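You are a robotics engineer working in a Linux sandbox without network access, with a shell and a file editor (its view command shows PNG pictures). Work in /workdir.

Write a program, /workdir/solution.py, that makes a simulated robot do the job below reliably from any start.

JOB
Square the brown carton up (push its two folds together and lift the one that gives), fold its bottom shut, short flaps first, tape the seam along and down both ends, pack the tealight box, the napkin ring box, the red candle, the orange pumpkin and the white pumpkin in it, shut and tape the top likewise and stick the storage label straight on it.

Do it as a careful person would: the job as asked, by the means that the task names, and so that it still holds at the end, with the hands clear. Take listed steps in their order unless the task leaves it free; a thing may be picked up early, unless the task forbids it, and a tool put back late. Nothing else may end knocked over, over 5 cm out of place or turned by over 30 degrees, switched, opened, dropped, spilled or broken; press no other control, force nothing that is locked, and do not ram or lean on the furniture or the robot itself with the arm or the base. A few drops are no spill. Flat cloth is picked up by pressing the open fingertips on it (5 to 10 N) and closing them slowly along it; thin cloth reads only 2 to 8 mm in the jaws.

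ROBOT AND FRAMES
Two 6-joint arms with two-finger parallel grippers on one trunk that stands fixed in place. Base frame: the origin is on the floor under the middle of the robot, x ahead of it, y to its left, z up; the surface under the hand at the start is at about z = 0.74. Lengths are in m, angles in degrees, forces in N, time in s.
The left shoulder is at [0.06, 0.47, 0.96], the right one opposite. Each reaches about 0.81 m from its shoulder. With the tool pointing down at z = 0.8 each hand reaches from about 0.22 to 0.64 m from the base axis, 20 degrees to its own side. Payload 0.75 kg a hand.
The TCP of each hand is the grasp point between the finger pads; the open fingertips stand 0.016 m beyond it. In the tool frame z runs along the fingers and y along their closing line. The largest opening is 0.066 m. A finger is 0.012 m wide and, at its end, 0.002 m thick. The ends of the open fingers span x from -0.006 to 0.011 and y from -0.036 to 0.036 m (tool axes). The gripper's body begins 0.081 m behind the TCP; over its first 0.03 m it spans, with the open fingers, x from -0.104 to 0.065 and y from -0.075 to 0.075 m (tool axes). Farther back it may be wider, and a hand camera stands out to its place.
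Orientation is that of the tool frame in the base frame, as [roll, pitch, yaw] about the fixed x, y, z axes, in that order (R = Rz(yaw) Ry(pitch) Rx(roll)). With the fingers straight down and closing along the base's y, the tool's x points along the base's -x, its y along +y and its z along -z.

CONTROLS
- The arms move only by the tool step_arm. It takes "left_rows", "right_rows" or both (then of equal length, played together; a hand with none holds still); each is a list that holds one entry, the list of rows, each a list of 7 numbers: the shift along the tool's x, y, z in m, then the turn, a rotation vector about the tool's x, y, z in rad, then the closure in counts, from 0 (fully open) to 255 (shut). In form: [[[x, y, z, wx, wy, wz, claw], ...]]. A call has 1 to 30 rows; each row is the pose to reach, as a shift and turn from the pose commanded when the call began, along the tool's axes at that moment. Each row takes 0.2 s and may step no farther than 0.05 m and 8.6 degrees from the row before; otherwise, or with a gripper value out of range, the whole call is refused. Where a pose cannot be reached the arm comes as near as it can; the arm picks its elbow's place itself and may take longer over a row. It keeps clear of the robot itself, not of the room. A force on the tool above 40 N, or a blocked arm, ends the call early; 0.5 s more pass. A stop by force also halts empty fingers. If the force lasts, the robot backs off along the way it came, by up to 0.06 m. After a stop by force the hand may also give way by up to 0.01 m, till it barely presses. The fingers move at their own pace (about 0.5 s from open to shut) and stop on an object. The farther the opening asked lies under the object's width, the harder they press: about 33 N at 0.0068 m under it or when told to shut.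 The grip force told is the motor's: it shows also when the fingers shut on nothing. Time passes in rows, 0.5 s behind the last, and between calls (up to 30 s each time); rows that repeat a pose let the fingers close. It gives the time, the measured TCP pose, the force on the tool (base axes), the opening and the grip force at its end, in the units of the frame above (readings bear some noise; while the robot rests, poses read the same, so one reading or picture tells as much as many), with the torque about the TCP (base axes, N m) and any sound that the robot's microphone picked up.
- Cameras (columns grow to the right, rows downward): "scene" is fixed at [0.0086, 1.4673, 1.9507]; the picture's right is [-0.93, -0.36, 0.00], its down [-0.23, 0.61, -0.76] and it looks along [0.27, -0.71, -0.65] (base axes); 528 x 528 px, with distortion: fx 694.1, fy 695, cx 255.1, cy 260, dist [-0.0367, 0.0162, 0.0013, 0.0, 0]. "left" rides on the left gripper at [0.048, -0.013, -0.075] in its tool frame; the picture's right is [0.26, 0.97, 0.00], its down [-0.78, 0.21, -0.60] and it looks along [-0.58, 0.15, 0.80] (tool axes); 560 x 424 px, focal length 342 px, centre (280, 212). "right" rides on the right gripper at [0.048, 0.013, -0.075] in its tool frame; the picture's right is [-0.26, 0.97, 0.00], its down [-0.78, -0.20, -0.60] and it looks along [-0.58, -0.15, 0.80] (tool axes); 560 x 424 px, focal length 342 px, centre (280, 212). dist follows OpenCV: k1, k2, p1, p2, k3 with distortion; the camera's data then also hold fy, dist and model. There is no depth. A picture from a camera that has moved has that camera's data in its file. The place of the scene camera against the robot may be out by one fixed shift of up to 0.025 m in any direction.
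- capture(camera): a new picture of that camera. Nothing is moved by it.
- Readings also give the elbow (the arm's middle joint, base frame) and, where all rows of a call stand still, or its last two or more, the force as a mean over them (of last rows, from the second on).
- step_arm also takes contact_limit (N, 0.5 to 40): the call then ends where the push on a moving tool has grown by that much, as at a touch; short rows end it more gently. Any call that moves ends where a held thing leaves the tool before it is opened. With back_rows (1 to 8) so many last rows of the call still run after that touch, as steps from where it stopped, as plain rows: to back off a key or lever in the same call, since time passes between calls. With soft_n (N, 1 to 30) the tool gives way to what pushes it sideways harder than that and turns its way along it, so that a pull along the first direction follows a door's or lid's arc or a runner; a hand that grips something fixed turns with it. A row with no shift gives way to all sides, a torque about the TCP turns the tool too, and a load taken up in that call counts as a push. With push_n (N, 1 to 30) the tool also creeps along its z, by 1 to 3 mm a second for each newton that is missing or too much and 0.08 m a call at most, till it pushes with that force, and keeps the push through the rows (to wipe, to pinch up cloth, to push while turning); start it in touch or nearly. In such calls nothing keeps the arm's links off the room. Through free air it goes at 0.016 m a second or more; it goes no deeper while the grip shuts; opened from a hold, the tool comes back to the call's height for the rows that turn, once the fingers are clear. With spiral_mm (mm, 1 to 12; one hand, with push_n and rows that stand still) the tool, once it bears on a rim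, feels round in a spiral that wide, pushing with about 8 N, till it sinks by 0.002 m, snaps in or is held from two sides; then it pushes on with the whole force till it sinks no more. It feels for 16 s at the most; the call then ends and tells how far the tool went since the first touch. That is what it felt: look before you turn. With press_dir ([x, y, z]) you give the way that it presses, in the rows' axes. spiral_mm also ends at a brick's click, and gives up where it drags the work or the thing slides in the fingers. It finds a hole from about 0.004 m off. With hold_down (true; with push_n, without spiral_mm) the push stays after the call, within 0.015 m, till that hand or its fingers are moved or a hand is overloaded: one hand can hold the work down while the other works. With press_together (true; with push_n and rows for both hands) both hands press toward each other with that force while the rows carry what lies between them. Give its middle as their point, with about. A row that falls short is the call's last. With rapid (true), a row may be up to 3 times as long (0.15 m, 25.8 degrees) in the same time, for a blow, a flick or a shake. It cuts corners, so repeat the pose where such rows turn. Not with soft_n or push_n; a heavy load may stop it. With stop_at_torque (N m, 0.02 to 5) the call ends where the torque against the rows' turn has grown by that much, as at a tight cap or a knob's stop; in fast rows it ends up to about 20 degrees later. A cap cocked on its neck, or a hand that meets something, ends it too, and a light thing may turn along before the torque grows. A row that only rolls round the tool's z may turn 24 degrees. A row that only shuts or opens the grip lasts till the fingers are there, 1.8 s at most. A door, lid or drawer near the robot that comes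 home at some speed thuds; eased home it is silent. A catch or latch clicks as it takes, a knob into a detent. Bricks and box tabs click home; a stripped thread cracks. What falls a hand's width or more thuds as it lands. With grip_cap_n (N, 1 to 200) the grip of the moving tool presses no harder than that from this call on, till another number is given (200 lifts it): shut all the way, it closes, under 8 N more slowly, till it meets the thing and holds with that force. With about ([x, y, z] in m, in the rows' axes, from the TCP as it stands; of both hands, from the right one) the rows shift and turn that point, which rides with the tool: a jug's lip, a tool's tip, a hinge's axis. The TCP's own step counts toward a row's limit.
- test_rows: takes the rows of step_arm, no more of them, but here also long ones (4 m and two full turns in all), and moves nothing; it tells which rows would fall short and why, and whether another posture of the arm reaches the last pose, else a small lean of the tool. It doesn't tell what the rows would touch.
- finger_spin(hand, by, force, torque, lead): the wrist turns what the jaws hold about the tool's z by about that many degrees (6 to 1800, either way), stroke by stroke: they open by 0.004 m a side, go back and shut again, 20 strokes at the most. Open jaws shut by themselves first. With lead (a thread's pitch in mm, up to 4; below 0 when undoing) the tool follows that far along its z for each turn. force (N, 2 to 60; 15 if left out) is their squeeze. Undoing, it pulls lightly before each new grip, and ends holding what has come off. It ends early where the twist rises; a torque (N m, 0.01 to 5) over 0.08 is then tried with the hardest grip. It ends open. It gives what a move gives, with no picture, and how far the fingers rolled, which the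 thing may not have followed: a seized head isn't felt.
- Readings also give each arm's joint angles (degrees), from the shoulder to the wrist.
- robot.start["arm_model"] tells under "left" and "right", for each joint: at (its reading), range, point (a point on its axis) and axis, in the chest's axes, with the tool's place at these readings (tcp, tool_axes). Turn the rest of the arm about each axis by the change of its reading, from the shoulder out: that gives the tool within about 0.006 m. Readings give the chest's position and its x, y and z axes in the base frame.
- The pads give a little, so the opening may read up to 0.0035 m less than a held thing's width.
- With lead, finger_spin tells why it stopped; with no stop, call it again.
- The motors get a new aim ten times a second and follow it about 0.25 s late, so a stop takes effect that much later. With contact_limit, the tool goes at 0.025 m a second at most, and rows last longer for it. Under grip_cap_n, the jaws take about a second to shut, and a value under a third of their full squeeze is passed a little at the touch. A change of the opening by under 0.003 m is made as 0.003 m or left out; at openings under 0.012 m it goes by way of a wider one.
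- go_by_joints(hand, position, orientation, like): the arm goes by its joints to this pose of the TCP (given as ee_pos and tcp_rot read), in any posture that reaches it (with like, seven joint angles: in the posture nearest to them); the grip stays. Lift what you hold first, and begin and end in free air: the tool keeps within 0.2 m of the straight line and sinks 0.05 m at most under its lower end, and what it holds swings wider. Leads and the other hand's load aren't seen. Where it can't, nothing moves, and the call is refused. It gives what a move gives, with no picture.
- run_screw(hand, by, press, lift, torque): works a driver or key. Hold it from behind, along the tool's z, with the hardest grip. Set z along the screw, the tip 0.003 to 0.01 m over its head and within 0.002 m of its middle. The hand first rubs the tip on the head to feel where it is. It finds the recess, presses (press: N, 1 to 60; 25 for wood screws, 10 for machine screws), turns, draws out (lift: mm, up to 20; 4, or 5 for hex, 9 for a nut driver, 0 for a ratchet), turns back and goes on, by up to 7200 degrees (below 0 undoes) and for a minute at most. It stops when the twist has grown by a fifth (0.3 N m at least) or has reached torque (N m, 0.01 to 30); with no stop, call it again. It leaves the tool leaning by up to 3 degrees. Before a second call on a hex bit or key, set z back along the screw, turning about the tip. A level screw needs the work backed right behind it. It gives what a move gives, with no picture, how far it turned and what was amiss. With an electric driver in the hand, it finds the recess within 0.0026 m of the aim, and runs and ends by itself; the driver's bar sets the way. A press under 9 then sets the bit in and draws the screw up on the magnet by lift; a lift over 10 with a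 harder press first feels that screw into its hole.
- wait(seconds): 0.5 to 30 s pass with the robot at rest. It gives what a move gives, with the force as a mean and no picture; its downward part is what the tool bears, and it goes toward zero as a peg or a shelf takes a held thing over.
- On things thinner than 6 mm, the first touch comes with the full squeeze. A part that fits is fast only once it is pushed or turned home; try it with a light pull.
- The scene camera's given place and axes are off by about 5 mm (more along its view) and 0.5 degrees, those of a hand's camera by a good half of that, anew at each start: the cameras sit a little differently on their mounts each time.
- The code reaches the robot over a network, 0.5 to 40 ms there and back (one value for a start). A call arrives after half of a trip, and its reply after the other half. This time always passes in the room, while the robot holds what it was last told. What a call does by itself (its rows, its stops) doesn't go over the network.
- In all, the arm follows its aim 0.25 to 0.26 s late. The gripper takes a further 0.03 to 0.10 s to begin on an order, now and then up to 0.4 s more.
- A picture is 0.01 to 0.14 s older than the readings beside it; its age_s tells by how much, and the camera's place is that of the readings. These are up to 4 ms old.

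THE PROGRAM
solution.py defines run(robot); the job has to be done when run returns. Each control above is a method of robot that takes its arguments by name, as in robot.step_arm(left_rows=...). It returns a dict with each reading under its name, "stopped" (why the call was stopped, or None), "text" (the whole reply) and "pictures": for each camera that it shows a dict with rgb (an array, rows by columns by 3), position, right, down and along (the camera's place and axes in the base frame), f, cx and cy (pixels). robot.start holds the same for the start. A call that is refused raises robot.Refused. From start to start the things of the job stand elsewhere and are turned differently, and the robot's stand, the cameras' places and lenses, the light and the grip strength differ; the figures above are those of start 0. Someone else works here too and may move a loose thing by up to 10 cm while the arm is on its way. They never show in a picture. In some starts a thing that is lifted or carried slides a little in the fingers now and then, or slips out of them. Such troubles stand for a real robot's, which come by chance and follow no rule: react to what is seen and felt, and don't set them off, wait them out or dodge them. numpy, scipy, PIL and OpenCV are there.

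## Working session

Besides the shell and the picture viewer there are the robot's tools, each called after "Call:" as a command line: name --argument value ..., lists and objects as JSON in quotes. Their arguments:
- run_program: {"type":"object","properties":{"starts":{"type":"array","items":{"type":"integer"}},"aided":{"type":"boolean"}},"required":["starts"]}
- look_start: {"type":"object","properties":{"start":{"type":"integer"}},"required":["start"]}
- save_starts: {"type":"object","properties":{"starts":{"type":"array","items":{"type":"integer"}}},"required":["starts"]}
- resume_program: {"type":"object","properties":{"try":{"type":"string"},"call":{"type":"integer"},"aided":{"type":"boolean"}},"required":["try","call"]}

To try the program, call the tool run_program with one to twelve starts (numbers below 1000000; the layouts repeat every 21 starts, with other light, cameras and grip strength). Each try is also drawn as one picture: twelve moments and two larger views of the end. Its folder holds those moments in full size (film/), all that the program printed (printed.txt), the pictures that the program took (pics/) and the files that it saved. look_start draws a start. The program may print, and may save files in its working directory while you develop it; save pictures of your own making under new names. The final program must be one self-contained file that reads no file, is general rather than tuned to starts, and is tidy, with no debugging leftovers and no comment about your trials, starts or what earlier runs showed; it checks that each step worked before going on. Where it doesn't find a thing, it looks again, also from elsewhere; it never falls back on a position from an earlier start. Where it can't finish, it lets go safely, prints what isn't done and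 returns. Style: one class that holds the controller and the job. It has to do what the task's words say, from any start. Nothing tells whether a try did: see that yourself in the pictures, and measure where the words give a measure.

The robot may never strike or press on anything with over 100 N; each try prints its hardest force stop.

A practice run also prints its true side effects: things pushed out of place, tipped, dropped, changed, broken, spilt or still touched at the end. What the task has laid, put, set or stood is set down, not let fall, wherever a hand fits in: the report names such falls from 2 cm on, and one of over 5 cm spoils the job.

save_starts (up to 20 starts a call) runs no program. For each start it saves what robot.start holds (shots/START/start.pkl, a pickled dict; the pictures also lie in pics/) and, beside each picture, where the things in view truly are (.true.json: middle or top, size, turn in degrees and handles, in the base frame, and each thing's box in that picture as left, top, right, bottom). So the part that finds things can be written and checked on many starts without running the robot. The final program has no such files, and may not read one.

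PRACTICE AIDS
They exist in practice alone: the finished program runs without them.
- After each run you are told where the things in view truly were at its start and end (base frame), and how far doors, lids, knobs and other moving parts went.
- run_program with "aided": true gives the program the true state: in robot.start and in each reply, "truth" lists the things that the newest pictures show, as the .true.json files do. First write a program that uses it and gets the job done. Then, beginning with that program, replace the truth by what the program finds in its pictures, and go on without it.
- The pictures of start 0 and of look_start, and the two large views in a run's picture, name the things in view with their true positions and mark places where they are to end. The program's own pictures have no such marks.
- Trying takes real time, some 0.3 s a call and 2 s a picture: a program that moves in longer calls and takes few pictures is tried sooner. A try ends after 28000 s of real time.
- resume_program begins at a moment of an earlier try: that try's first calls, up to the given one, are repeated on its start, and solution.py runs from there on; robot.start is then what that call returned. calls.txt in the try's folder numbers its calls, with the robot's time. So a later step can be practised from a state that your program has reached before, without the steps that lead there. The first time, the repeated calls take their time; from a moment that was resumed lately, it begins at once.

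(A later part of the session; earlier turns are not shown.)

View /tmp/a.png

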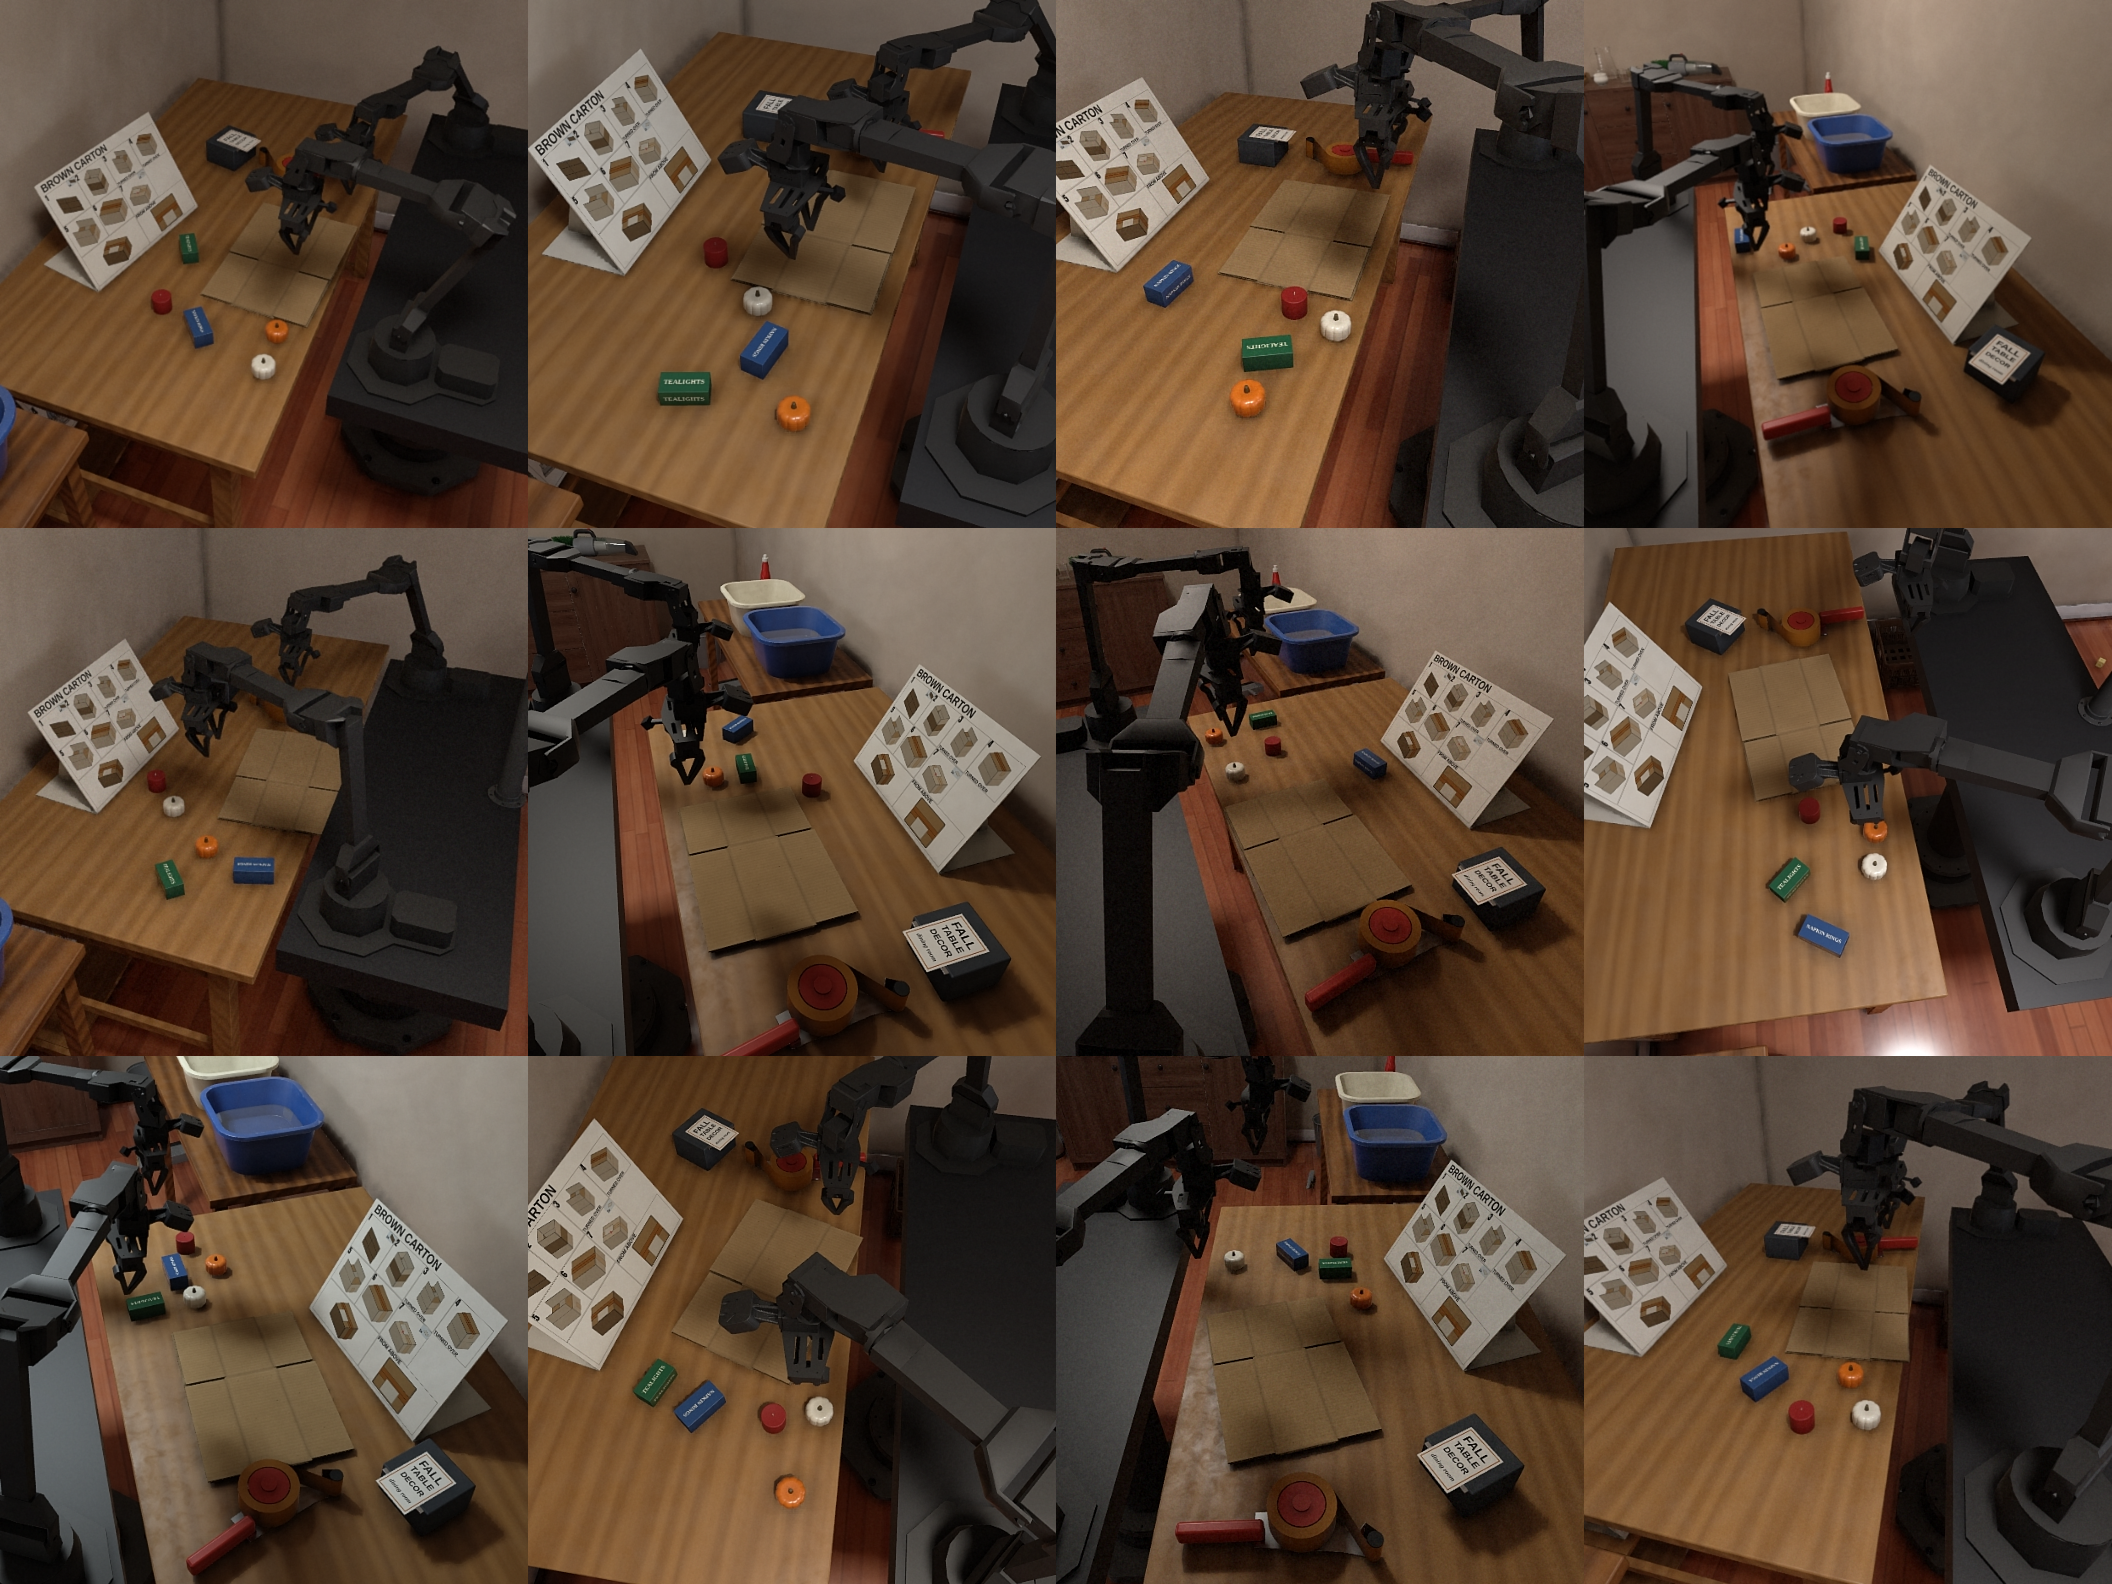

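```bash
cd /workdir; cat > /tmp/m.py <<'E'
from PIL import Image
W=Image.new('RGB',(1600,1200))
for k,(i,b) in enumerate([(10,(110,370,350,550)),(6,(230,330,430,480)),(8,(120,370,330,528)),(7,(160,40,320,160))]):
    W.paste(Image.open(f'shots/{i}/pics/000_scene.png').crop(b).resize((800,600),Image.LANCZOS).point(lambda v:min(255,int(255*(v/255)**0.6))),((k%2)*800,(k//2)*600))
W.save('/tmp/a.png')
E
python3 /tmp/m.py; python3 -c "
import json
for c in ['scene']:
  for x in json.load(open(f'shots/5/pics/000_{c}.true.json'))['things']: print(x)
"
```

```text
{'name': 'brown carton', 'centre': [0.45, -0.015, 0.742], 'size': [0.24, 0.111, 0.004], 'yaw': -90.0, 'tilt': 0, 'foot_top_z': [0.74, 0.743]}
{'name': 'tealight box', 'centre': [0.5, 0.196, 0.758], 'size': [0.082, 0.042, 0.036], 'yaw': 86.0, 'tilt': 0, 'foot_top_z': [0.74, 0.776], 'box': [207, 225, 229, 256]}
{'name': 'brown carton inside', 'top': [0.4, -0.015, 0.828], 'size': [0.228, 0.158], 'yaw': -90.0}
{'name': 'napkin ring box', 'centre': [0.525, 0.389, 0.76], 'size': [0.09, 0.045, 0.04], 'yaw': -142.0, 'tilt': 0, 'foot_top_z': [0.74, 0.78], 'box': [194, 187, 226, 216]}
{'name': 'red candle', 'centre': [0.638, 0.074, 0.761], 'size': [0.048, 0.048, 0.042], 'yaw': 150.0, 'tilt': 0, 'foot_top_z': [0.74, 0.782], 'box': [274, 245, 294, 269]}
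{'name': 'orange pumpkin', 'centre': [0.412, 0.186, 0.762], 'size': [0.054, 0.054, 0.045], 'yaw': -51.0, 'tilt': 0, 'foot_top_z': [0.74, 0.785], 'box': [174, 239, 196, 259]}
{'name': 'white pumpkin', 'centre': [0.377, 0.388, 0.762], 'size': [0.054, 0.054, 0.045], 'yaw': 151.0, 'tilt': 0, 'foot_top_z': [0.74, 0.785]}
{'name': 'storage label', 'centre': [0.675, -0.44, 0.815], 'size': [0.076, 0.114, 0.0], 'yaw': -90.0, 'tilt': 0, 'foot_top_z': [0.814, 0.816], 'box': [374, 386, 461, 444]}
{'name': 'brown carton back bottom flap', 'centre': [0.351, -0.185, 0.752], 'handles': [[0.316, -0.224, 0.752]], 'moves': 'turns', 'axis': [0.0, -1.0, 0.0], 'pivot': [0.394, -0.185, 0.752], 'now': 0.0, 'shut_open': [90.0, 0.0], 'box': [160, 320, 228, 424]}
{'name': 'brown carton front bottom flap', 'centre': [0.351, -0.015, 0.742], 'handles': [[0.316, 0.024, 0.742]], 'moves': 'turns', 'axis': [0.0, 1.0, 0.0], 'pivot': [0.394, -0.015, 0.742], 'now': 0.0, 'shut_open': [90.0, 0.0], 'box': [150, 281, 199, 353]}
{'name': 'brown carton right bottom flap', 'centre': [0.355, -0.22, 0.745], 'handles': [[0.32, -0.193, 0.744]], 'moves': 'turns', 'axis': [0.0, 1.0, -0.03], 'pivot': [0.398, -0.22, 0.745], 'now': -0.0, 'shut_open': [90.0, 0.0], 'box': [183, 412, 228, 426]}
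{'name': 'brown carton left bottom flap', 'centre': [0.355, 0.02, 0.749], 'handles': [[0.32, -0.007, 0.75]], 'moves': 'turns', 'axis': [0.0, -1.0, 0.03], 'pivot': [0.398, 0.02, 0.749], 'now': 0.0, 'shut_open': [90.0, 0.0], 'box': [151, 273, 201, 328]}
{'name': 'brown carton back wall', 'centre': [0.45, -0.185, 0.752], 'moves': 'turns', 'axis': [-1.0, 0.0, 0.0], 'pivot': [0.45, -0.305, 0.75], 'now': 178.0, 'shut_open': [90.0, 0.0], 'box': [199, 308, 288, 413]}
{'name': 'brown carton left wall', 'centre': [0.45, 0.02, 0.749], 'moves': 'turns', 'axis': [-1.0, 0.0, 0.0], 'pivot': [0.45, -0.065, 0.75], 'now': 2.0, 'shut_open': [90.0, 0.0], 'box': [186, 264, 247, 318]}
{'name': 'brown carton right wall', 'centre': [0.45, -0.22, 0.745], 'moves': 'turns', 'axis': [-1.0, 0.0, 0.0], 'pivot': [0.45, -0.135, 0.743], 'now': 2.0, 'shut_open': [90.0, 0.0], 'box': [230, 398, 287, 414]}
{'name': 'brown carton back top flap', 'centre': [0.549, -0.185, 0.752], 'handles': [[0.584, -0.185, 0.752]], 'moves': 'turns', 'axis': [0.0, 1.0, 0.0], 'pivot': [0.506, -0.185, 0.752], 'now': 0.0, 'shut_open': [90.0, 0.0], 'box': [250, 301, 330, 395]}
```

View /tmp/a.png

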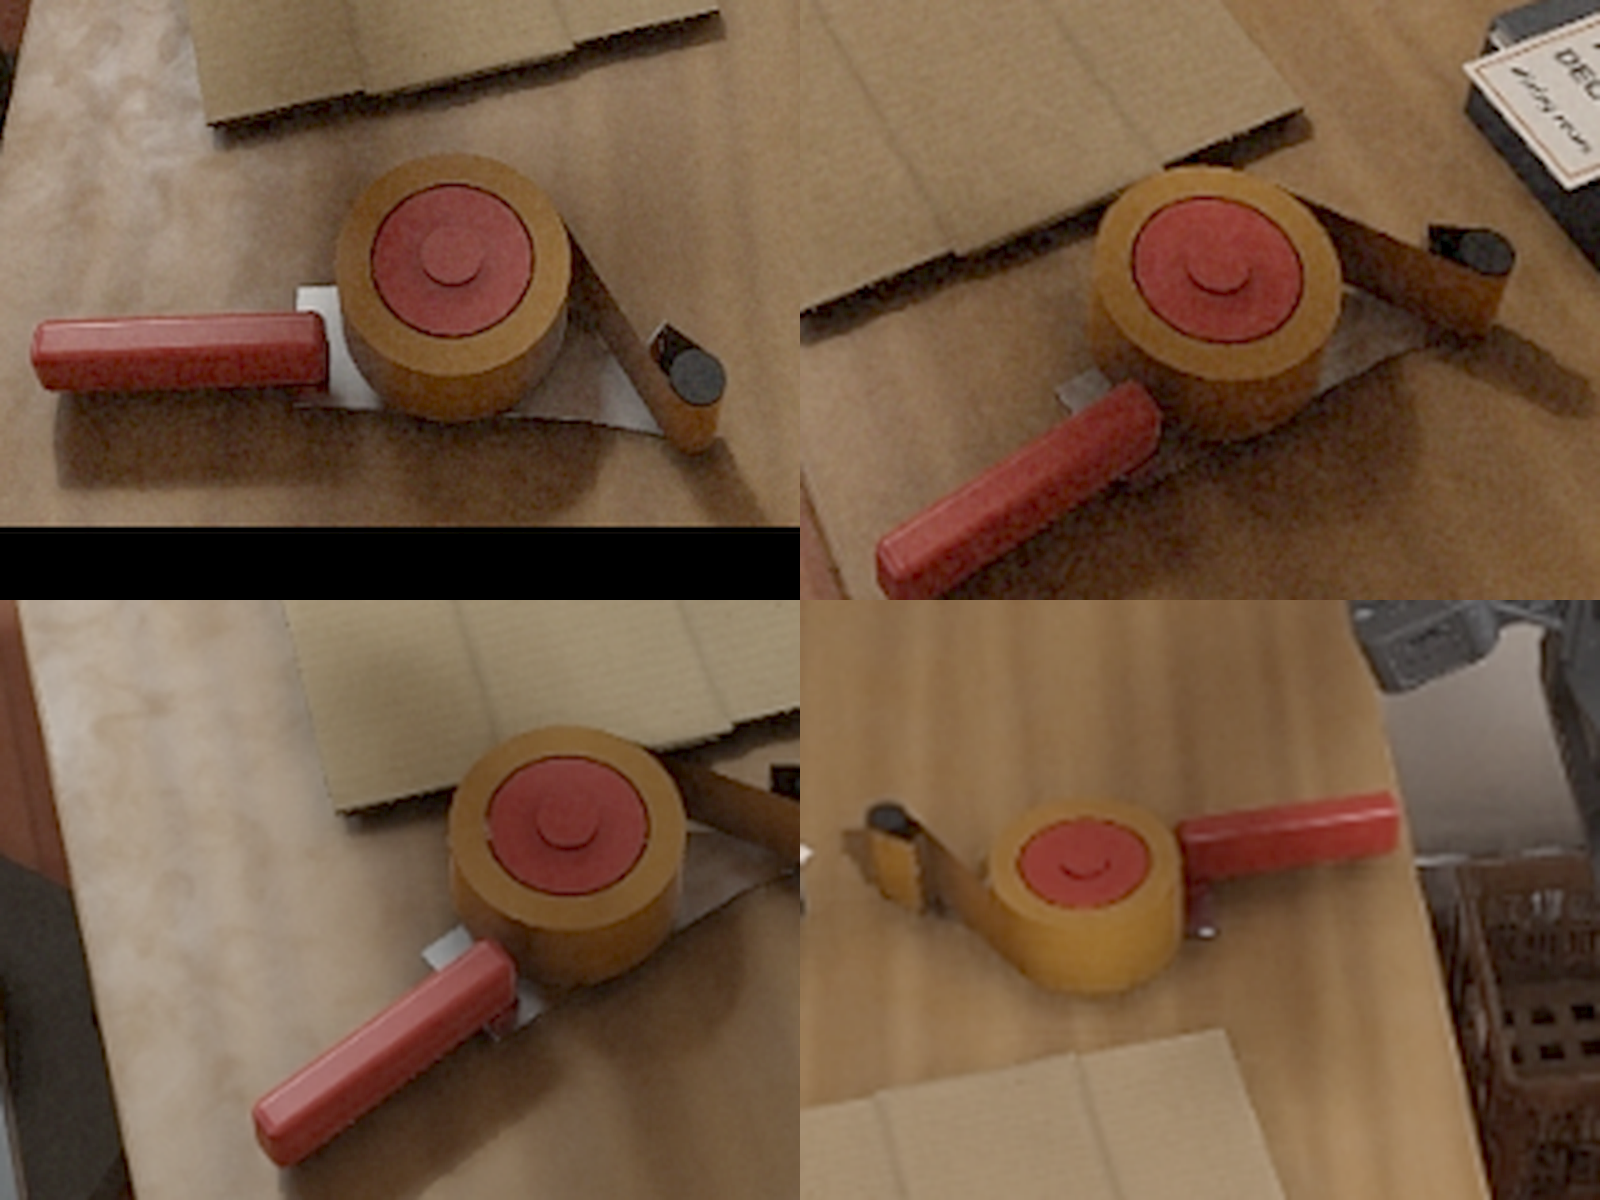

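Call:
look_start --start 5

```text
time: 0.0
left_ee_pos: [0.3815, 0.2564, 0.9926]
left_tcp_rot: [179.5, -0.7, 179.9]
left_force: [0.1, 1.1, 0.3]
left_moment: [0.01, 0.01, 0.01]
left_width: 0.0659
left_finger_force: 0.0
left_joint angles: [33.6, 6.9, 0.0, 94.3, 0.0, 79.7, 33.4]
left_elbow: [0.1391, 0.4169, 1.2509]
right_ee_pos: [0.3354, -0.107, 1.0086]
right_tcp_rot: [-179.3, -0.5, -179.6]
right_force: [0.2, -0.9, 0.3]
right_moment: [0.0, -0.01, 0.03]
right_width: 0.0659
right_finger_force: 0.2
right_joint angles: [52.8, 20.1, 0.0, 72.4, 0.0, 88.5, 52.4]
right_elbow: [0.1562, -0.343, 1.2209]
chest position: [-0.0001, 0.0001, 0.96]
chest axes: [[1.0, 0.0004, 0.0], [-0.0004, 1.0, 0.0], [0.0, 0.0, 1.0]]
pictures: runs/002_start5/pics/000_scene.png, runs/002_start5/pics/000_right.png, runs/002_start5/pics/000_left.png
```

```bash
mkdir -p /workdir/dev && cd /workdir/dev && cat > /tmp/k.py <<'E'
import pickle, numpy as np
from scipy.spatial.transform import Rotation as Ro
np.set_printoptions(precision=4,suppress=True,linewidth=150)
for st in [0,1,5,7]:
  s=pickle.load(open(f'/workdir/shots/{st}/start.pkl','rb'))
  for h in ['left','right']:
    m=s['arm_model'][h]
    idx=[0,1,3,4,5,6]
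    P=np.array(m['point'])[idx]; A=np.array(m['axis'])[idx]; q=np.radians(np.array(m['at'])[idx])
    tcp=np.array(m['tcp']); R=np.array(m['tool_axes']).T
    for i in range(6):
        r=Ro.from_rotvec(-A[i]/np.linalg.norm(A[i])*q[i]).as_matrix()
        for j in range(i+1,6):
            P[j]=P[i]+r@(P[j]-P[i]); A[j]=r@A[j]
        tcp=P[i]+r@(tcp-P[i]); R=r@R
    if st==0: print(h); print(np.c_[P,A]); print(R)
    print(tcp, P[2],P[4])
E
python3 /tmp/k.py
```

```text
left
[[ 0.06    0.47   -0.0481  0.      0.     -1.    ]
 [ 0.06    0.47    0.     -0.0001  1.      0.    ]
 [ 0.1195  0.47    0.3    -0.0001  1.     -0.    ]
 [ 0.1195  0.47    0.5     0.0001 -0.     -1.0001]
 [ 0.1195  0.47    0.6    -0.0001  1.     -0.0001]
 [ 0.1195  0.47    0.7048  0.     -0.     -1.    ]]
[[ 1.      0.0007 -0.0008]
 [-0.0007  1.      0.    ]
 [ 0.0008 -0.      1.    ]]
[0.1194 0.4701 0.7997] [0.1195 0.47   0.3   ] [0.1195 0.47   0.6   ]
right
[[ 0.06   -0.47   -0.048   0.      0.      1.    ]
 [ 0.06   -0.47    0.     -0.0001  1.      0.    ]
 [ 0.1196 -0.47    0.3    -0.0001  1.     -0.    ]
 [ 0.1195 -0.47    0.5    -0.0001 -0.0001  1.    ]
 [ 0.1195 -0.47    0.6    -0.0002  1.      0.0001]
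 [ 0.1196 -0.47    0.7047 -0.     -0.0001  1.    ]]
[[ 1.     -0.001  -0.0008]
 [ 0.001   1.     -0.0001]
 [ 0.0008  0.      1.    ]]
[ 0.1194 -0.47    0.7997] [ 0.1196 -0.47    0.3   ] [ 0.1195 -0.47    0.6   ]
[0.1195 0.4699 0.7998] [0.1196 0.47   0.3   ] [0.1196 0.47   0.6   ]
[ 0.1195 -0.47    0.7997] [ 0.1196 -0.47    0.3   ] [ 0.1195 -0.47    0.6   ]
[0.1194 0.47   0.7997] [0.1195 0.47   0.3   ] [0.1194 0.47   0.6   ]
[ 0.1196 -0.47    0.7998] [ 0.1196 -0.47    0.3   ] [ 0.1195 -0.47    0.6   ]
[0.1195 0.47   0.7998] [0.1196 0.4699 0.3   ] [0.1195 0.4699 0.6   ]
[ 0.1195 -0.4699  0.7997] [ 0.1196 -0.47    0.3   ] [ 0.1195 -0.47    0.6   ]
```

```bash
cd /workdir && cat > solution.py <<'E'
import numpy as np, time, os, pickle
from scipy.spatial.transform import Rotation as Ro
def look(hand, eye, tgt, up=(0,0,1)):
    s = 1 if hand=='right' else -1
    C = np.array([[-0.26*s,0.97,0],[-0.78,-0.2*s,-0.6],[-0.58,-0.15*s,0.8]]).T
    u,_,v=np.linalg.svd(C); C=u@v
    c = np.array([0.048,0.013*s,-0.075])
    a = np.array(tgt,float)-eye; a/=np.linalg.norm(a)
    r = np.cross(a,up); r/=np.linalg.norm(r); d=np.cross(a,r)
    R = np.array([r,d,a]).T@C.T
    return np.array(eye)-R@c, R
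def run(robot):
    print(os.getcwd(), os.listdir('.'))
    print(robot.start.keys())
    def go(h,p,R):
        t=time.time()
        try:
            r=robot.go_by_joints(hand=h,position=list(map(float,p)),orientation=list(map(float,Ro.from_matrix(R).as_euler('xyz',degrees=True))))
            print('GO',h,np.round(p,4),Ro.from_matrix(R).as_euler('xyz',degrees=True).round(1),time.time()-t); print(r['text'])
        except robot.Refused as e: print('refused',e)
    def cap(c):
        t=time.time(); r=robot.capture(camera=c); print('CAP',time.time()-t,list(r.keys()), [x['name'] for x in r.get('truth',[])]); return r
    t=time.time()
    r=robot.step_arm(right_rows=[[[0,0,-0.02,0,0,0,0]]])
    print(time.time()-t, r['text'], r.keys(), r['pictures'].keys())
    print(r.get('truth'))
    D=Ro.from_euler('xyz',[180,0,180],degrees=True).as_matrix()
    go('right',[0.38,-0.42,0.98],D)
    cap('right')
    go('left',[0.62,0.12,1.0],Ro.from_euler('z',-20,degrees=True).as_matrix()@Ro.from_euler('y',-30,degrees=True).as_matrix()@D)
    cap('left')
    r=cap('scene'); print(r['text'])
    go('right',[0.5,-0.42,0.85],D)
    cap('right')
    go('right',[0.53,-0.42,0.84],Ro.from_euler('z',90,degrees=True).as_matrix()@D)
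    cap('right')
    go('right',[0.54,-0.42,0.84],Ro.from_euler('z',165,degrees=True).as_matrix()@D)
    cap('right')
    go('right',[0.53,-0.40,0.84],Ro.from_euler('z',-90,degrees=True).as_matrix()@D)
    cap('right')
    r=robot.test_rows(right_rows=[[[0,0,-0.5,0,0,0,0]]]); print(r)
E
```

```text
(no output)
```

Call:
run_program --starts '[5]' --aided true

```text
start 5: the program ran to its end; ended at 13 s after 15 calls; force stops 0; side effects: none; picture: runs/003_start5/film.png
truly, at the start (base frame, m): brown carton middle [0.45, -0.015, 0.742], turned -90.0 degrees; tealight box middle [0.5, 0.196, 0.758], turned 86.0 degrees; brown carton inside top [0.4, -0.015, 0.828], turned -90.0 degrees; napkin ring box middle [0.525, 0.389, 0.76], turned -142.0 degrees; red candle middle [0.638, 0.074, 0.761], turned 150.0 degrees; orange pumpkin middle [0.412, 0.186, 0.762], turned -51.0 degrees; white pumpkin middle [0.377, 0.388, 0.762], turned 151.0 degrees; storage label middle [0.675, -0.44, 0.815], turned -90.0 degrees; brown carton back bottom flap middle [0.351, -0.185, 0.752], turned to 0.0 degrees (shut 90.0, open 0.0); brown carton front bottom flap middle [0.351, -0.015, 0.742], turned to 0.0 degrees (shut 90.0, open 0.0); brown carton right bottom flap middle [0.355, -0.22, 0.745], turned to -0.0 degrees (shut 90.0, open 0.0); brown carton left bottom flap middle [0.355, 0.02, 0.749], turned to 0.0 degrees (shut 90.0, open 0.0); brown carton back wall middle [0.45, -0.185, 0.752], turned to 178.0 degrees (shut 90.0, open 0.0); brown carton left wall middle [0.45, 0.02, 0.749], turned to 2.0 degrees (shut 90.0, open 0.0); brown carton right wall middle [0.45, -0.22, 0.745], turned to 2.0 degrees (shut 90.0, open 0.0); brown carton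 back top flap middle [0.549, -0.185, 0.752], turned to 0.0 degrees (shut 90.0, open 0.0)
truly, at the end (base frame, m): tealight box middle [0.5, 0.196, 0.758], turned 86.0 degrees; brown carton inside top [0.4, -0.015, 0.828], turned -90.0 degrees; napkin ring box middle [0.525, 0.389, 0.76], turned -142.0 degrees; red candle middle [0.638, 0.074, 0.761], turned 150.0 degrees; orange pumpkin middle [0.412, 0.186, 0.762], turned -51.0 degrees; white pumpkin middle [0.377, 0.388, 0.762], turned 151.0 degrees; storage label middle [0.675, -0.44, 0.815], turned -90.0 degrees; red tape gun middle [0.429, -0.456, 0.769], turned 10.0 degrees; label feeder middle [0.701, -0.44, 0.777], turned -90.0 degrees; brown carton right wall middle [0.45, -0.22, 0.745], turned to 2.0 degrees (shut 90.0, open 0.0); brown carton back top flap middle [0.549, -0.185, 0.752], turned to 0.0 degrees (shut 90.0, open 0.0); brown carton back wall middle [0.45, -0.185, 0.752], turned to 178.0 degrees (shut 90.0, open 0.0); brown carton right bottom flap middle [0.355, -0.22, 0.745], turned to -0.0 degrees (shut 90.0, open 0.0); brown carton left top flap middle [0.545, 0.02, 0.749], turned to 0.0 degrees (shut 90.0, open 0.0); brown carton back bottom flap middle [0.351, -0.185, 0.752], turned to 0.0 degrees (shut 90.0, open 0.0); brown carton left wall middle [0.45, 0.02, 0.749], turned to 2.0 degrees (shut 90.0, open 0.0)
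truly, parts that move: brown carton back bottom flap turns from 90 (shut) to 0 (open) degrees: 0 at the start, 0 to 0 on the way, 0 at the end; brown carton front bottom flap turns from 90 (shut) to 0 (open) degrees: 0 at the start, 0 to 0 on the way, 0 at the end; brown carton right bottom flap turns from 90 (shut) to 0 (open) degrees: -0 at the start, -0 to -0 on the way, -0 at the end; brown carton left bottom flap turns from 90 (shut) to 0 (open) degrees: 0 at the start, 0 to 0 on the way, 0 at the end; brown carton back wall turns from 90 (shut) to 0 (open) degrees: 178 at the start, 178 to 178 on the way, 178 at the end; brown carton left wall turns from 90 (shut) to 0 (open) degrees: 2 at the start, 2 to 2 on the way, 2 at the end; brown carton right wall turns from 90 (shut) to 0 (open) degrees: 2 at the start, 2 to 2 on the way, 2 at the end; brown carton back top flap turns from 90 (shut) to 0 (open) degrees: 0 at the start, 0 to 0 on the way, 0 at the end
re': [0.377, 0.388, 0.762], 'size': [0.054, 0.054, 0.045], 'yaw': 151.0, 'tilt': 0, 'foot_top_z': [0.74, 0.785]}, {'name': 'storage label', 'centre': [0.675, -0.44, 0.815], 'size': [0.076, 0.114, 0.0], 'yaw': -90.0, 'tilt': 0, 'foot_top_z': [0.814, 0.816]}, {'name': 'red tape gun', 'centre': [0.429, -0.456, 0.769], 'size': [0.307, 0.125, 0.058], 'yaw': 10.0, 'tilt': 0, 'foot_top_z': [0.74, 0.798], 'handles': [[0.34, -0.489, 0.769]]}, {'name': 'label feeder', 'centre': [0.701, -0.44, 0.777], 'size': [0.12, 0.118, 0.075], 'yaw': -90.0, 'tilt': 0, 'foot_top_z': [0.74, 0.815]}, {'name': 'brown carton right top flap', 'centre': [0.545, -0.22, 0.745], 'handles': [[0.58, -0.22, 0.745]], 'moves': 'turns', 'axis': [0.0, -1.0, 0.03], 'pivot': [0.502, -0.22, 0.745], 'now': -0.0, 'shut_open': [90.0, 0.0]}, {'name': 'brown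 carton right wall', 'centre': [0.45, -0.22, 0.745], 'moves': 'turns', 'axis': [-1.0, 0.0, 0.0], 'pivot': [0.45, -0.135, 0.743], 'now': 2.0, 'shut_open': [90.0, 0.0]}, {'name': 'brown carton back top flap', 'centre': [0.549, -0.185, 0.752], 'handles': [[0.584, -0.185, 0.752]], 'moves': 'turns', 'axis': [0.0, 1.0, 0.0], 'pivot': [0.506, -0.185, 0.752], 'now': 0.0, 'shut_open': [90.0, 0.0]}, {'name': 'brown carton back wall', 'centre': [0.45, -0.185, 0.752], 'moves': 'turns', 'axis': [-1.0, 0.0, 0.0], 'pivot': [0.45, -0.305, 0.75], 'now': 178.0, 'shut_open': [90.0, 0.0]}, {'name': 'brown carton right bottom flap', 'centre': [0.355, -0.22, 0.745], 'handles': [[0.32, -0.193, 0.744]], 'moves': 'turns', 'axis': [0.0, 1.0, -0.03], 'pivot': [0.398, -0.22, 0.745], 'now': -0.0, 'shut_open': [90.0, 0.0]}, {'name': 'brown carton left top flap', 'centre': [0.545, 0.02, 0.749], 'handles': [[0.58, 0.02, 0.749]], 'moves': 'turns', 'axis': [0.0, 1.0, -0.03], 'pivot': [0.502, 0.02, 0.749], 'now': 0.0, 'shut_open': [90.0, 0.0]}, {'name': 'brown carton back bottom flap', 'centre': [0.351, -0.185, 0.752], 'handles': [[0.316, -0.224, 0.752]], 'moves': 'turns', 'axis': [0.0, -1.0, 0.0], 'pivot': [0.394, -0.185, 0.752], 'now': 0.0, 'shut_open': [90.0, 0.0]}, {'name': 'brown carton front top flap', 'centre': [0.549, -0.015, 0.742], 'handles': [[0.584, -0.015, 0.742]], 'moves': 'turns', 'axis': [0.0, -1.0, 0.0], 'pivot': [0.506, -0.015, 0.742], 'now': 0.0, 'shut_open': [90.0, 0.0]}, {'name': 'brown carton left wall', 'centre': [0.45, 0.02, 0.749], 'moves': 'turns', 'axis': [-1.0, 0.0, 0.0], 'pivot': [0.45, -0.065, 0.75], 'now': 2.0, 'shut_open': [90.0, 0.0]}], 'pictures': {}}
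```

```bash
cd /workdir/runs/003_start5; ls -R | head -60; cat calls.txt; cut -c1-500 printed.txt | grep -v -E "^(chest|left_(fi|wi|el|mo)|right_(fi|wi|el|mo))" | head -120
```

```text
.:
calls.txt
film
film.png
pics
printed.txt
solution.py

./film:
00_0s.png
01_0s.png
02_4s.png
03_4s.png
04_4s.png
05_4s.png
06_13s.png
07_13s.png
08_13s.png
09_13s.png
10_13s.png
11_13s.png

./pics:
000_left.json
000_left.png
000_right.json
000_right.png
000_scene.json
000_scene.png
003_right.json
003_right.png
005_left.json
005_left.png
006_scene.json
006_scene.png
008_right.json
008_right.png
010_right.json
010_right.png
012_right.json
012_right.png
015_right.json
015_right.png
1 0.8 s step_arm
2 2.3 s go_by_joints
3 2.3 s capture
4 4.4 s go_by_joints
5 4.4 s capture
6 4.4 s capture
7 5.8 s go_by_joints
8 5.8 s capture
9 7.7 s go_by_joints
10 7.7 s capture
11 9.3 s go_by_joints
12 9.4 s capture
13 13.4 s go_by_joints
14 13.4 s capture
15 13.4 s test_rows
/workdir/runs/003_start5 ['.link', 'solution.py', 'printed.txt', 'pics']
dict_keys(['stopped', 'text', 'time', 'left_ee_pos', 'left_tcp_rot', 'left_force', 'left_moment', 'left_width', 'left_finger_force', 'left_joint angles', 'left_elbow', 'right_ee_pos', 'right_tcp_rot', 'right_force', 'right_moment', 'right_width', 'right_finger_force', 'right_joint angles', 'right_elbow', 'chest position', 'chest axes', 'truth', 'pictures', 'arm_model'])
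0.47905850410461426 time: 0.8
left_ee_pos: [0.3814, 0.256, 0.9926]
left_tcp_rot: [179.6, -0.8, 179.9]
left_force: [0.0, 0.4, 0.8]
left_joint angles: [33.6, 6.9, 0.0, 94.3, 0.1, 79.7, 33.4]
right_ee_pos: [0.3352, -0.1076, 1.0255]
right_tcp_rot: [-179.0, -0.7, -179.7]
right_force: [-1.8, -3.8, -1.5]
right_joint angles: [52.8, 20.1, 0.0, 69.0, 0.0, 92.0, 52.4]
right joints allow a turn about the tool's z of: [120.0, -220.0]
[{'name': 'brown carton', 'centre': [0.45, -0.015, 0.742], 'size': [0.24, 0.111, 0.004], 'yaw': -90.0, 'tilt': 0, 'foot_top_z': [0.74, 0.743]}, {'name': 'tealight box', 'centre': [0.5, 0.196, 0.758], 'size': [0.082, 0.042, 0.036], 'yaw': 86.0, 'tilt': 0, 'foot_top_z': [0.74, 0.776]}, {'name': 'brown carton inside', 'top': [0.4, -0.015, 0.828], 'size': [0.228, 0.158], 'yaw': -90.0}, {'name': 'napkin ring box', 'centre': [0.525, 0.389, 0.76], 'size': [0.09, 0.045, 0.04], 'yaw': -142.0, 'tilt': 0, 
GO right [ 0.38 -0.42  0.98] [180.   0. 180.] 0.935434103012085
time: 2.3
left_ee_pos: [0.3814, 0.2559, 0.9926]
left_tcp_rot: [179.6, -0.8, 179.9]
left_force: [0.3, 0.0, -0.5]
left_joint angles: [33.6, 6.9, 0.0, 94.3, 0.1, 79.7, 33.4]
right_ee_pos: [0.3798, -0.4199, 0.9728]
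right_tcp_rot: [-179.6, -1.4, 179.9]
right_force: [5.1, 1.1, -0.1]
right_joint angles: [9.0, -3.2, 0.0, 110.7, -0.2, 74.0, 9.1]
CAP 0.4706885814666748 ['stopped', 'text', 'taken', 'truth', 'pictures'] ['brown carton', 'tealight box', 'brown carton inside', 'napkin ring box', 'red candle', 'orange pumpkin', 'white pumpkin', 'storage label', 'red tape gun', 'brown carton right bottom flap', 'brown carton right wall', 'brown carton back bottom flap', 'brown carton back wall', 'brown carton left bottom flap', 'brown carton right top flap', 'brown carton left wall']
GO left [0.62 0.12 1.  ] [180.  30. 160.] 1.297422170639038
time: 4.4
left_ee_pos: [0.6196, 0.1222, 0.9888]
left_tcp_rot: [179.8, 28.7, 160.5]
left_force: [-8.7, 5.6, -3.8]
left_joint angles: [34.0, 52.0, 0.0, 25.1, -7.3, 75.1, 14.6]
right_ee_pos: [0.3796, -0.4199, 0.9728]
right_tcp_rot: [-179.6, -1.4, 179.9]
right_force: [5.3, 0.4, -0.7]
right_joint angles: [9.0, -3.2, 0.0, 110.7, -0.1, 74.0, 9.1]
CAP 0.40021443367004395 ['stopped', 'text', 'taken', 'truth', 'pictures'] ['tealight box', 'brown carton inside', 'napkin ring box', 'red candle', 'orange pumpkin', 'storage label', 'red tape gun', 'brown carton left top flap', 'brown carton front top flap', 'brown carton right bottom flap', 'brown carton right wall', 'brown carton left wall', 'brown carton back bottom flap', 'brown carton back wall', 'brown carton right top flap', 'leaflet']
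CAP 0.4609959125518799 ['stopped', 'text', 'taken', 'truth', 'pictures'] ['tealight box', 'napkin ring box', 'red candle', 'white pumpkin', 'storage label', 'red tape gun', 'brown carton left top flap', 'brown carton front top flap', 'brown carton right bottom flap', 'brown carton right wall', 'brown carton left wall', 'brown carton back bottom flap', 'brown carton back wall', 'brown carton right top flap', 'leaflet', 'brown carton back top flap']
taken
GO right [ 0.5  -0.42  0.85] [180.   0. 180.] 0.8148837089538574
time: 5.8
left_ee_pos: [0.6197, 0.1221, 0.9889]
left_tcp_rot: [179.8, 28.7, 160.5]
left_force: [-8.0, 5.5, -1.1]
left_joint angles: [34.0, 52.1, 0.0, 25.1, -7.3, 75.1, 14.6]
right_ee_pos: [0.4932, -0.4199, 0.8452]
right_tcp_rot: [-179.7, -1.2, -179.9]
right_force: [-4.4, -1.0, 1.5]
right_joint angles: [6.6, 26.1, 0.0, 95.7, -0.2, 59.4, 6.6]
CAP 0.33332324028015137 ['stopped', 'text', 'taken', 'truth', 'pictures'] ['tealight box', 'napkin ring box', 'red candle', 'white pumpkin', 'storage label', 'red tape gun', 'label feeder', 'brown carton right wall', 'brown carton right top flap', 'brown carton back wall', 'brown carton back top flap', 'brown carton right bottom flap', 'brown carton left top flap', 'brown carton back bottom flap', 'brown carton front top flap', 'brown carton left wall']
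GO right [ 0.53 -0.42  0.84] [-180.    0.  -90.] 1.1380977630615234
time: 7.7
left_ee_pos: [0.6197, 0.1221, 0.9889]
left_tcp_rot: [179.8, 28.7, 160.5]
left_force: [-9.2, 6.7, -1.9]
left_joint angles: [34.0, 52.1, 0.0, 25.1, -7.3, 75.1, 14.6]
right_ee_pos: [0.5248, -0.419, 0.8345]
right_tcp_rot: [179.3, -0.2, -90.1]
right_force: [-4.5, -1.1, 0.9]
right_joint angles: [6.3, 32.0, 0.0, 87.7, -0.2, 61.0, -83.5]
CAP 0.40235280990600586 ['stopped', 'text', 'taken', 'truth', 'pictures'] ['tealight box', 'napkin ring box', 'red candle', 'white pumpkin', 'storage label', 'red tape gun', 'label feeder', 'brown carton right top flap', 'brown carton right wall', 'brown carton back top flap', 'brown carton back wall', 'brown carton left top flap', 'brown carton right bottom flap', 'brown carton front top flap', 'brown carton back bottom flap', 'brown carton left wall']
GO right [ 0.54 -0.42  0.84] [180.   0. -15.] 0.94679856300354
time: 9.3
left_ee_pos: [0.6197, 0.1221, 0.9889]
left_tcp_rot: [179.8, 28.7, 160.5]
left_force: [-9.3, 5.9, -2.6]
left_joint angles: [34.0, 52.1, 0.0, 25.1, -7.3, 75.1, 14.6]
right_ee_pos: [0.5349, -0.4198, 0.8337]
right_tcp_rot: [179.6, 1.0, -15.1]
right_force: [-5.0, -0.8, 1.4]
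right_joint angles: [6.1, 34.0, 0.0, 84.3, -0.1, 62.7, -158.9]
CAP 0.38269519805908203 ['stopped', 'text', 'taken', 'truth', 'pictures'] ['tealight box', 'napkin ring box', 'red candle', 'white pumpkin', 'storage label', 'red tape gun', 'label feeder', 'brown carton right top flap', 'brown carton right wall', 'brown carton back top flap', 'brown carton back wall', 'brown carton left top flap', 'brown carton right bottom flap', 'brown carton front top flap', 'brown carton back bottom flap', 'brown carton left wall']
GO right [ 0.53 -0.4   0.84] [180.   0.  90.] 2.2567431926727295
time: 13.4
left_ee_pos: [0.6197, 0.1221, 0.9889]
left_tcp_rot: [179.8, 28.7, 160.5]
left_force: [-9.7, 6.7, -2.1]
left_joint angles: [34.0, 52.1, 0.0, 25.1, -7.3, 75.1, 14.6]
right_ee_pos: [0.5258, -0.4018, 0.8262]
right_tcp_rot: [-178.2, 0.2, 90.1]
right_force: [7.3, 0.1, -1.7]
right_joint angles: [8.3, 34.0, 0.0, 86.0, 0.1, 61.9, 98.1]
CAP 0.5521183013916016 ['stopped', 'text', 'taken', 'truth', 'pictures'] ['tealight box', 'napkin ring box', 'red candle', 'white pumpkin', 'storage label', 'red tape gun', 'label feeder', 'brown carton right top flap', 'brown carton right wall', 'brown carton back top flap', 'brown carton back wall', 'brown carton right bottom flap', 'brown carton left top flap', 'brown carton back bottom flap', 'brown carton front top flap', 'brown carton left wall']
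{'stopped': None, 'text': 'right hand would fall short: row 1 (row 1: joint 5 at its end (1 is at the shoulder); short by 0.202 m and 0.0 degrees; no clear posture reaches the last pose from here)', 'right hand would fall short': 'row 1 (row 1: joint 5 at its end (1 is at the shoulder); short by 0.202 m and 0.0 degrees; no clear posture reaches the last pose from here)', 'truth': [{'name': 'tealight box', 'centre': [0.5, 0.196, 0.758], 'size': [0.082, 0.042, 0.036], 'yaw': 86.0, 'tilt': 0, 'foot
```

```bash
cd /workdir; cat > dev/mont.py <<'E'
#!/usr/bin/env python3
"""mont.py [-c cols] [-s scale] [-g gamma] files... -> /tmp/a.png"""
import sys, argparse
from PIL import Image, ImageDraw
ap=argparse.ArgumentParser(); ap.add_argument('-c',type=int,default=3); ap.add_argument('-s',type=float,default=1); ap.add_argument('-g',type=float,default=0.7); ap.add_argument('-o',default='/tmp/a.png'); ap.add_argument('-b',default=None); ap.add_argument('f',nargs='+')
a=ap.parse_args()
ims=[Image.open(f).convert('RGB') for f in a.f]
if a.b: ims=[i.crop(tuple(map(int,a.b.split(',')))) for i in ims]
ims=[i.resize((int(i.width*a.s),int(i.height*a.s)),Image.LANCZOS).point(lambda v:min(255,int(255*(v/255)**a.g))) for i in ims]
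w=max(i.width for i in ims); h=max(i.height for i in ims); c=min(a.c,len(ims))
W=Image.new('RGB',(w*c,h*((len(ims)+c-1)//c)))
d=ImageDraw.Draw(W)
for k,i in enumerate(ims):
    W.paste(i,((k%c)*w,(k//c)*h)); p=a.f[k].split('/'); d.text(((k%c)*w+3,(k//c)*h+2),(p[-3][4:]+' ' if len(p)>2 else '')+p[-1][:-4],fill=(0,255,255))
W.save(a.o)
E
chmod +x dev/mont.py; P=runs/003_start5/pics; dev/mont.py -s 1.15 $P/003_right.png $P/005_left.png $P/008_right.png $P/010_right.png $P/012_right.png $P/015_right.png; ls -la runs/003_start5
```

```text
total 792
drwxr-xr-x 4 agent agent   4096 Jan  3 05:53 .
drwxr-xr-x 4 agent agent   4096 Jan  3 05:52 ..
-rw-r--r-- 1 agent agent    282 Jan  1  1970 calls.txt
drwxr-xr-x 2 agent agent   4096 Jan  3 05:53 film
-rw-r--r-- 1 agent agent 767350 Jan  1  1970 film.png
drwxr-xr-x 2 agent agent   4096 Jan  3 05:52 pics
-rw-r--r-- 1 agent agent  15361 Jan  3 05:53 printed.txt
-rw-r--r-- 1 agent agent   2009 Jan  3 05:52 solution.py
```

View /tmp/a.png

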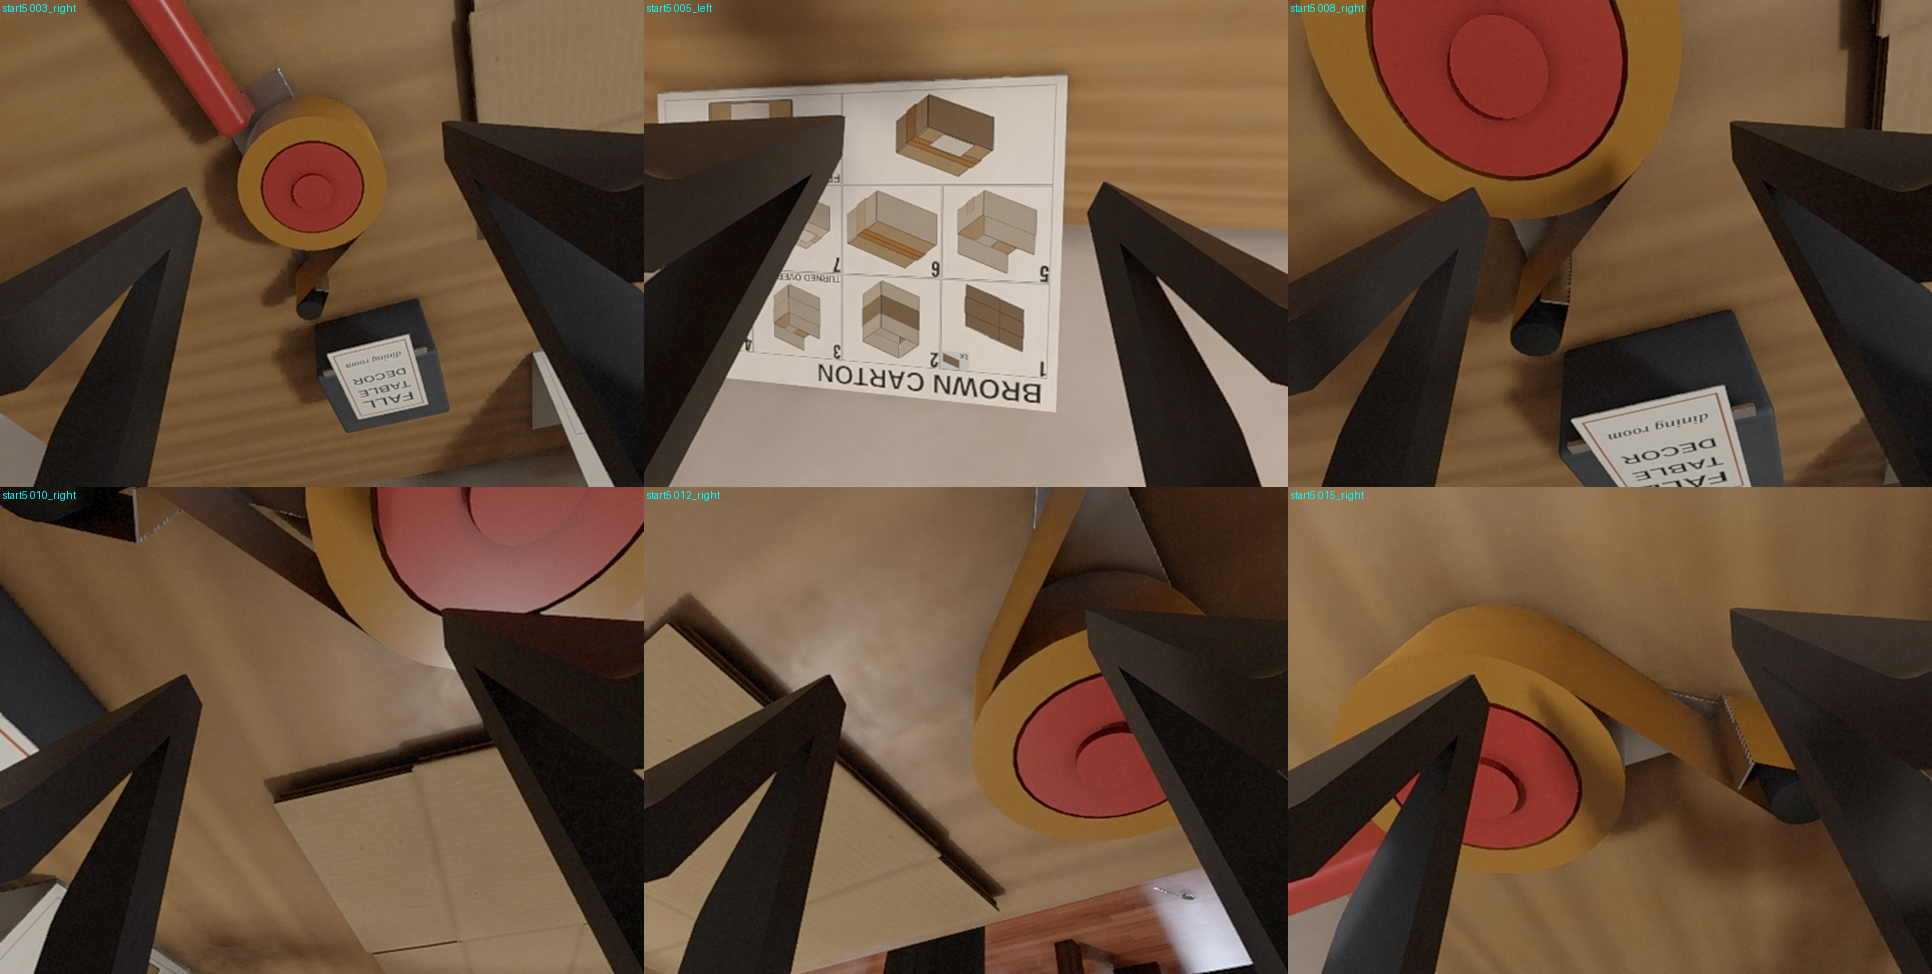

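```bash
cd /workdir; python3 -c "
from PIL import Image
W=Image.new('RGB',(1900,900))
a=Image.open('runs/003_start5/pics/005_left.png').crop((0,55,380,365)).rotate(180); W.paste(a.resize((1100,898),Image.LANCZOS),(0,0))
import cv2,numpy as np
im=cv2.imread('shots/10/pics/000_scene.png')
src=np.float32([[395,104],[507,196],[411,313],[328,205]])
M=cv2.getPerspectiveTransform(src,np.float32([[0,0],[800,0],[800,660],[0,660]]))
W.paste(Image.fromarray(cv2.warpPerspective(im,M,(800,660),flags=cv2.INTER_CUBIC)[:,:,::-1]),(1100,0))
W.save('/tmp/a.png')"; grep -o "{'name': 'leaflet[^}]*}" runs/003_start5/printed.txt | head -1
```

```text
(no output)
```

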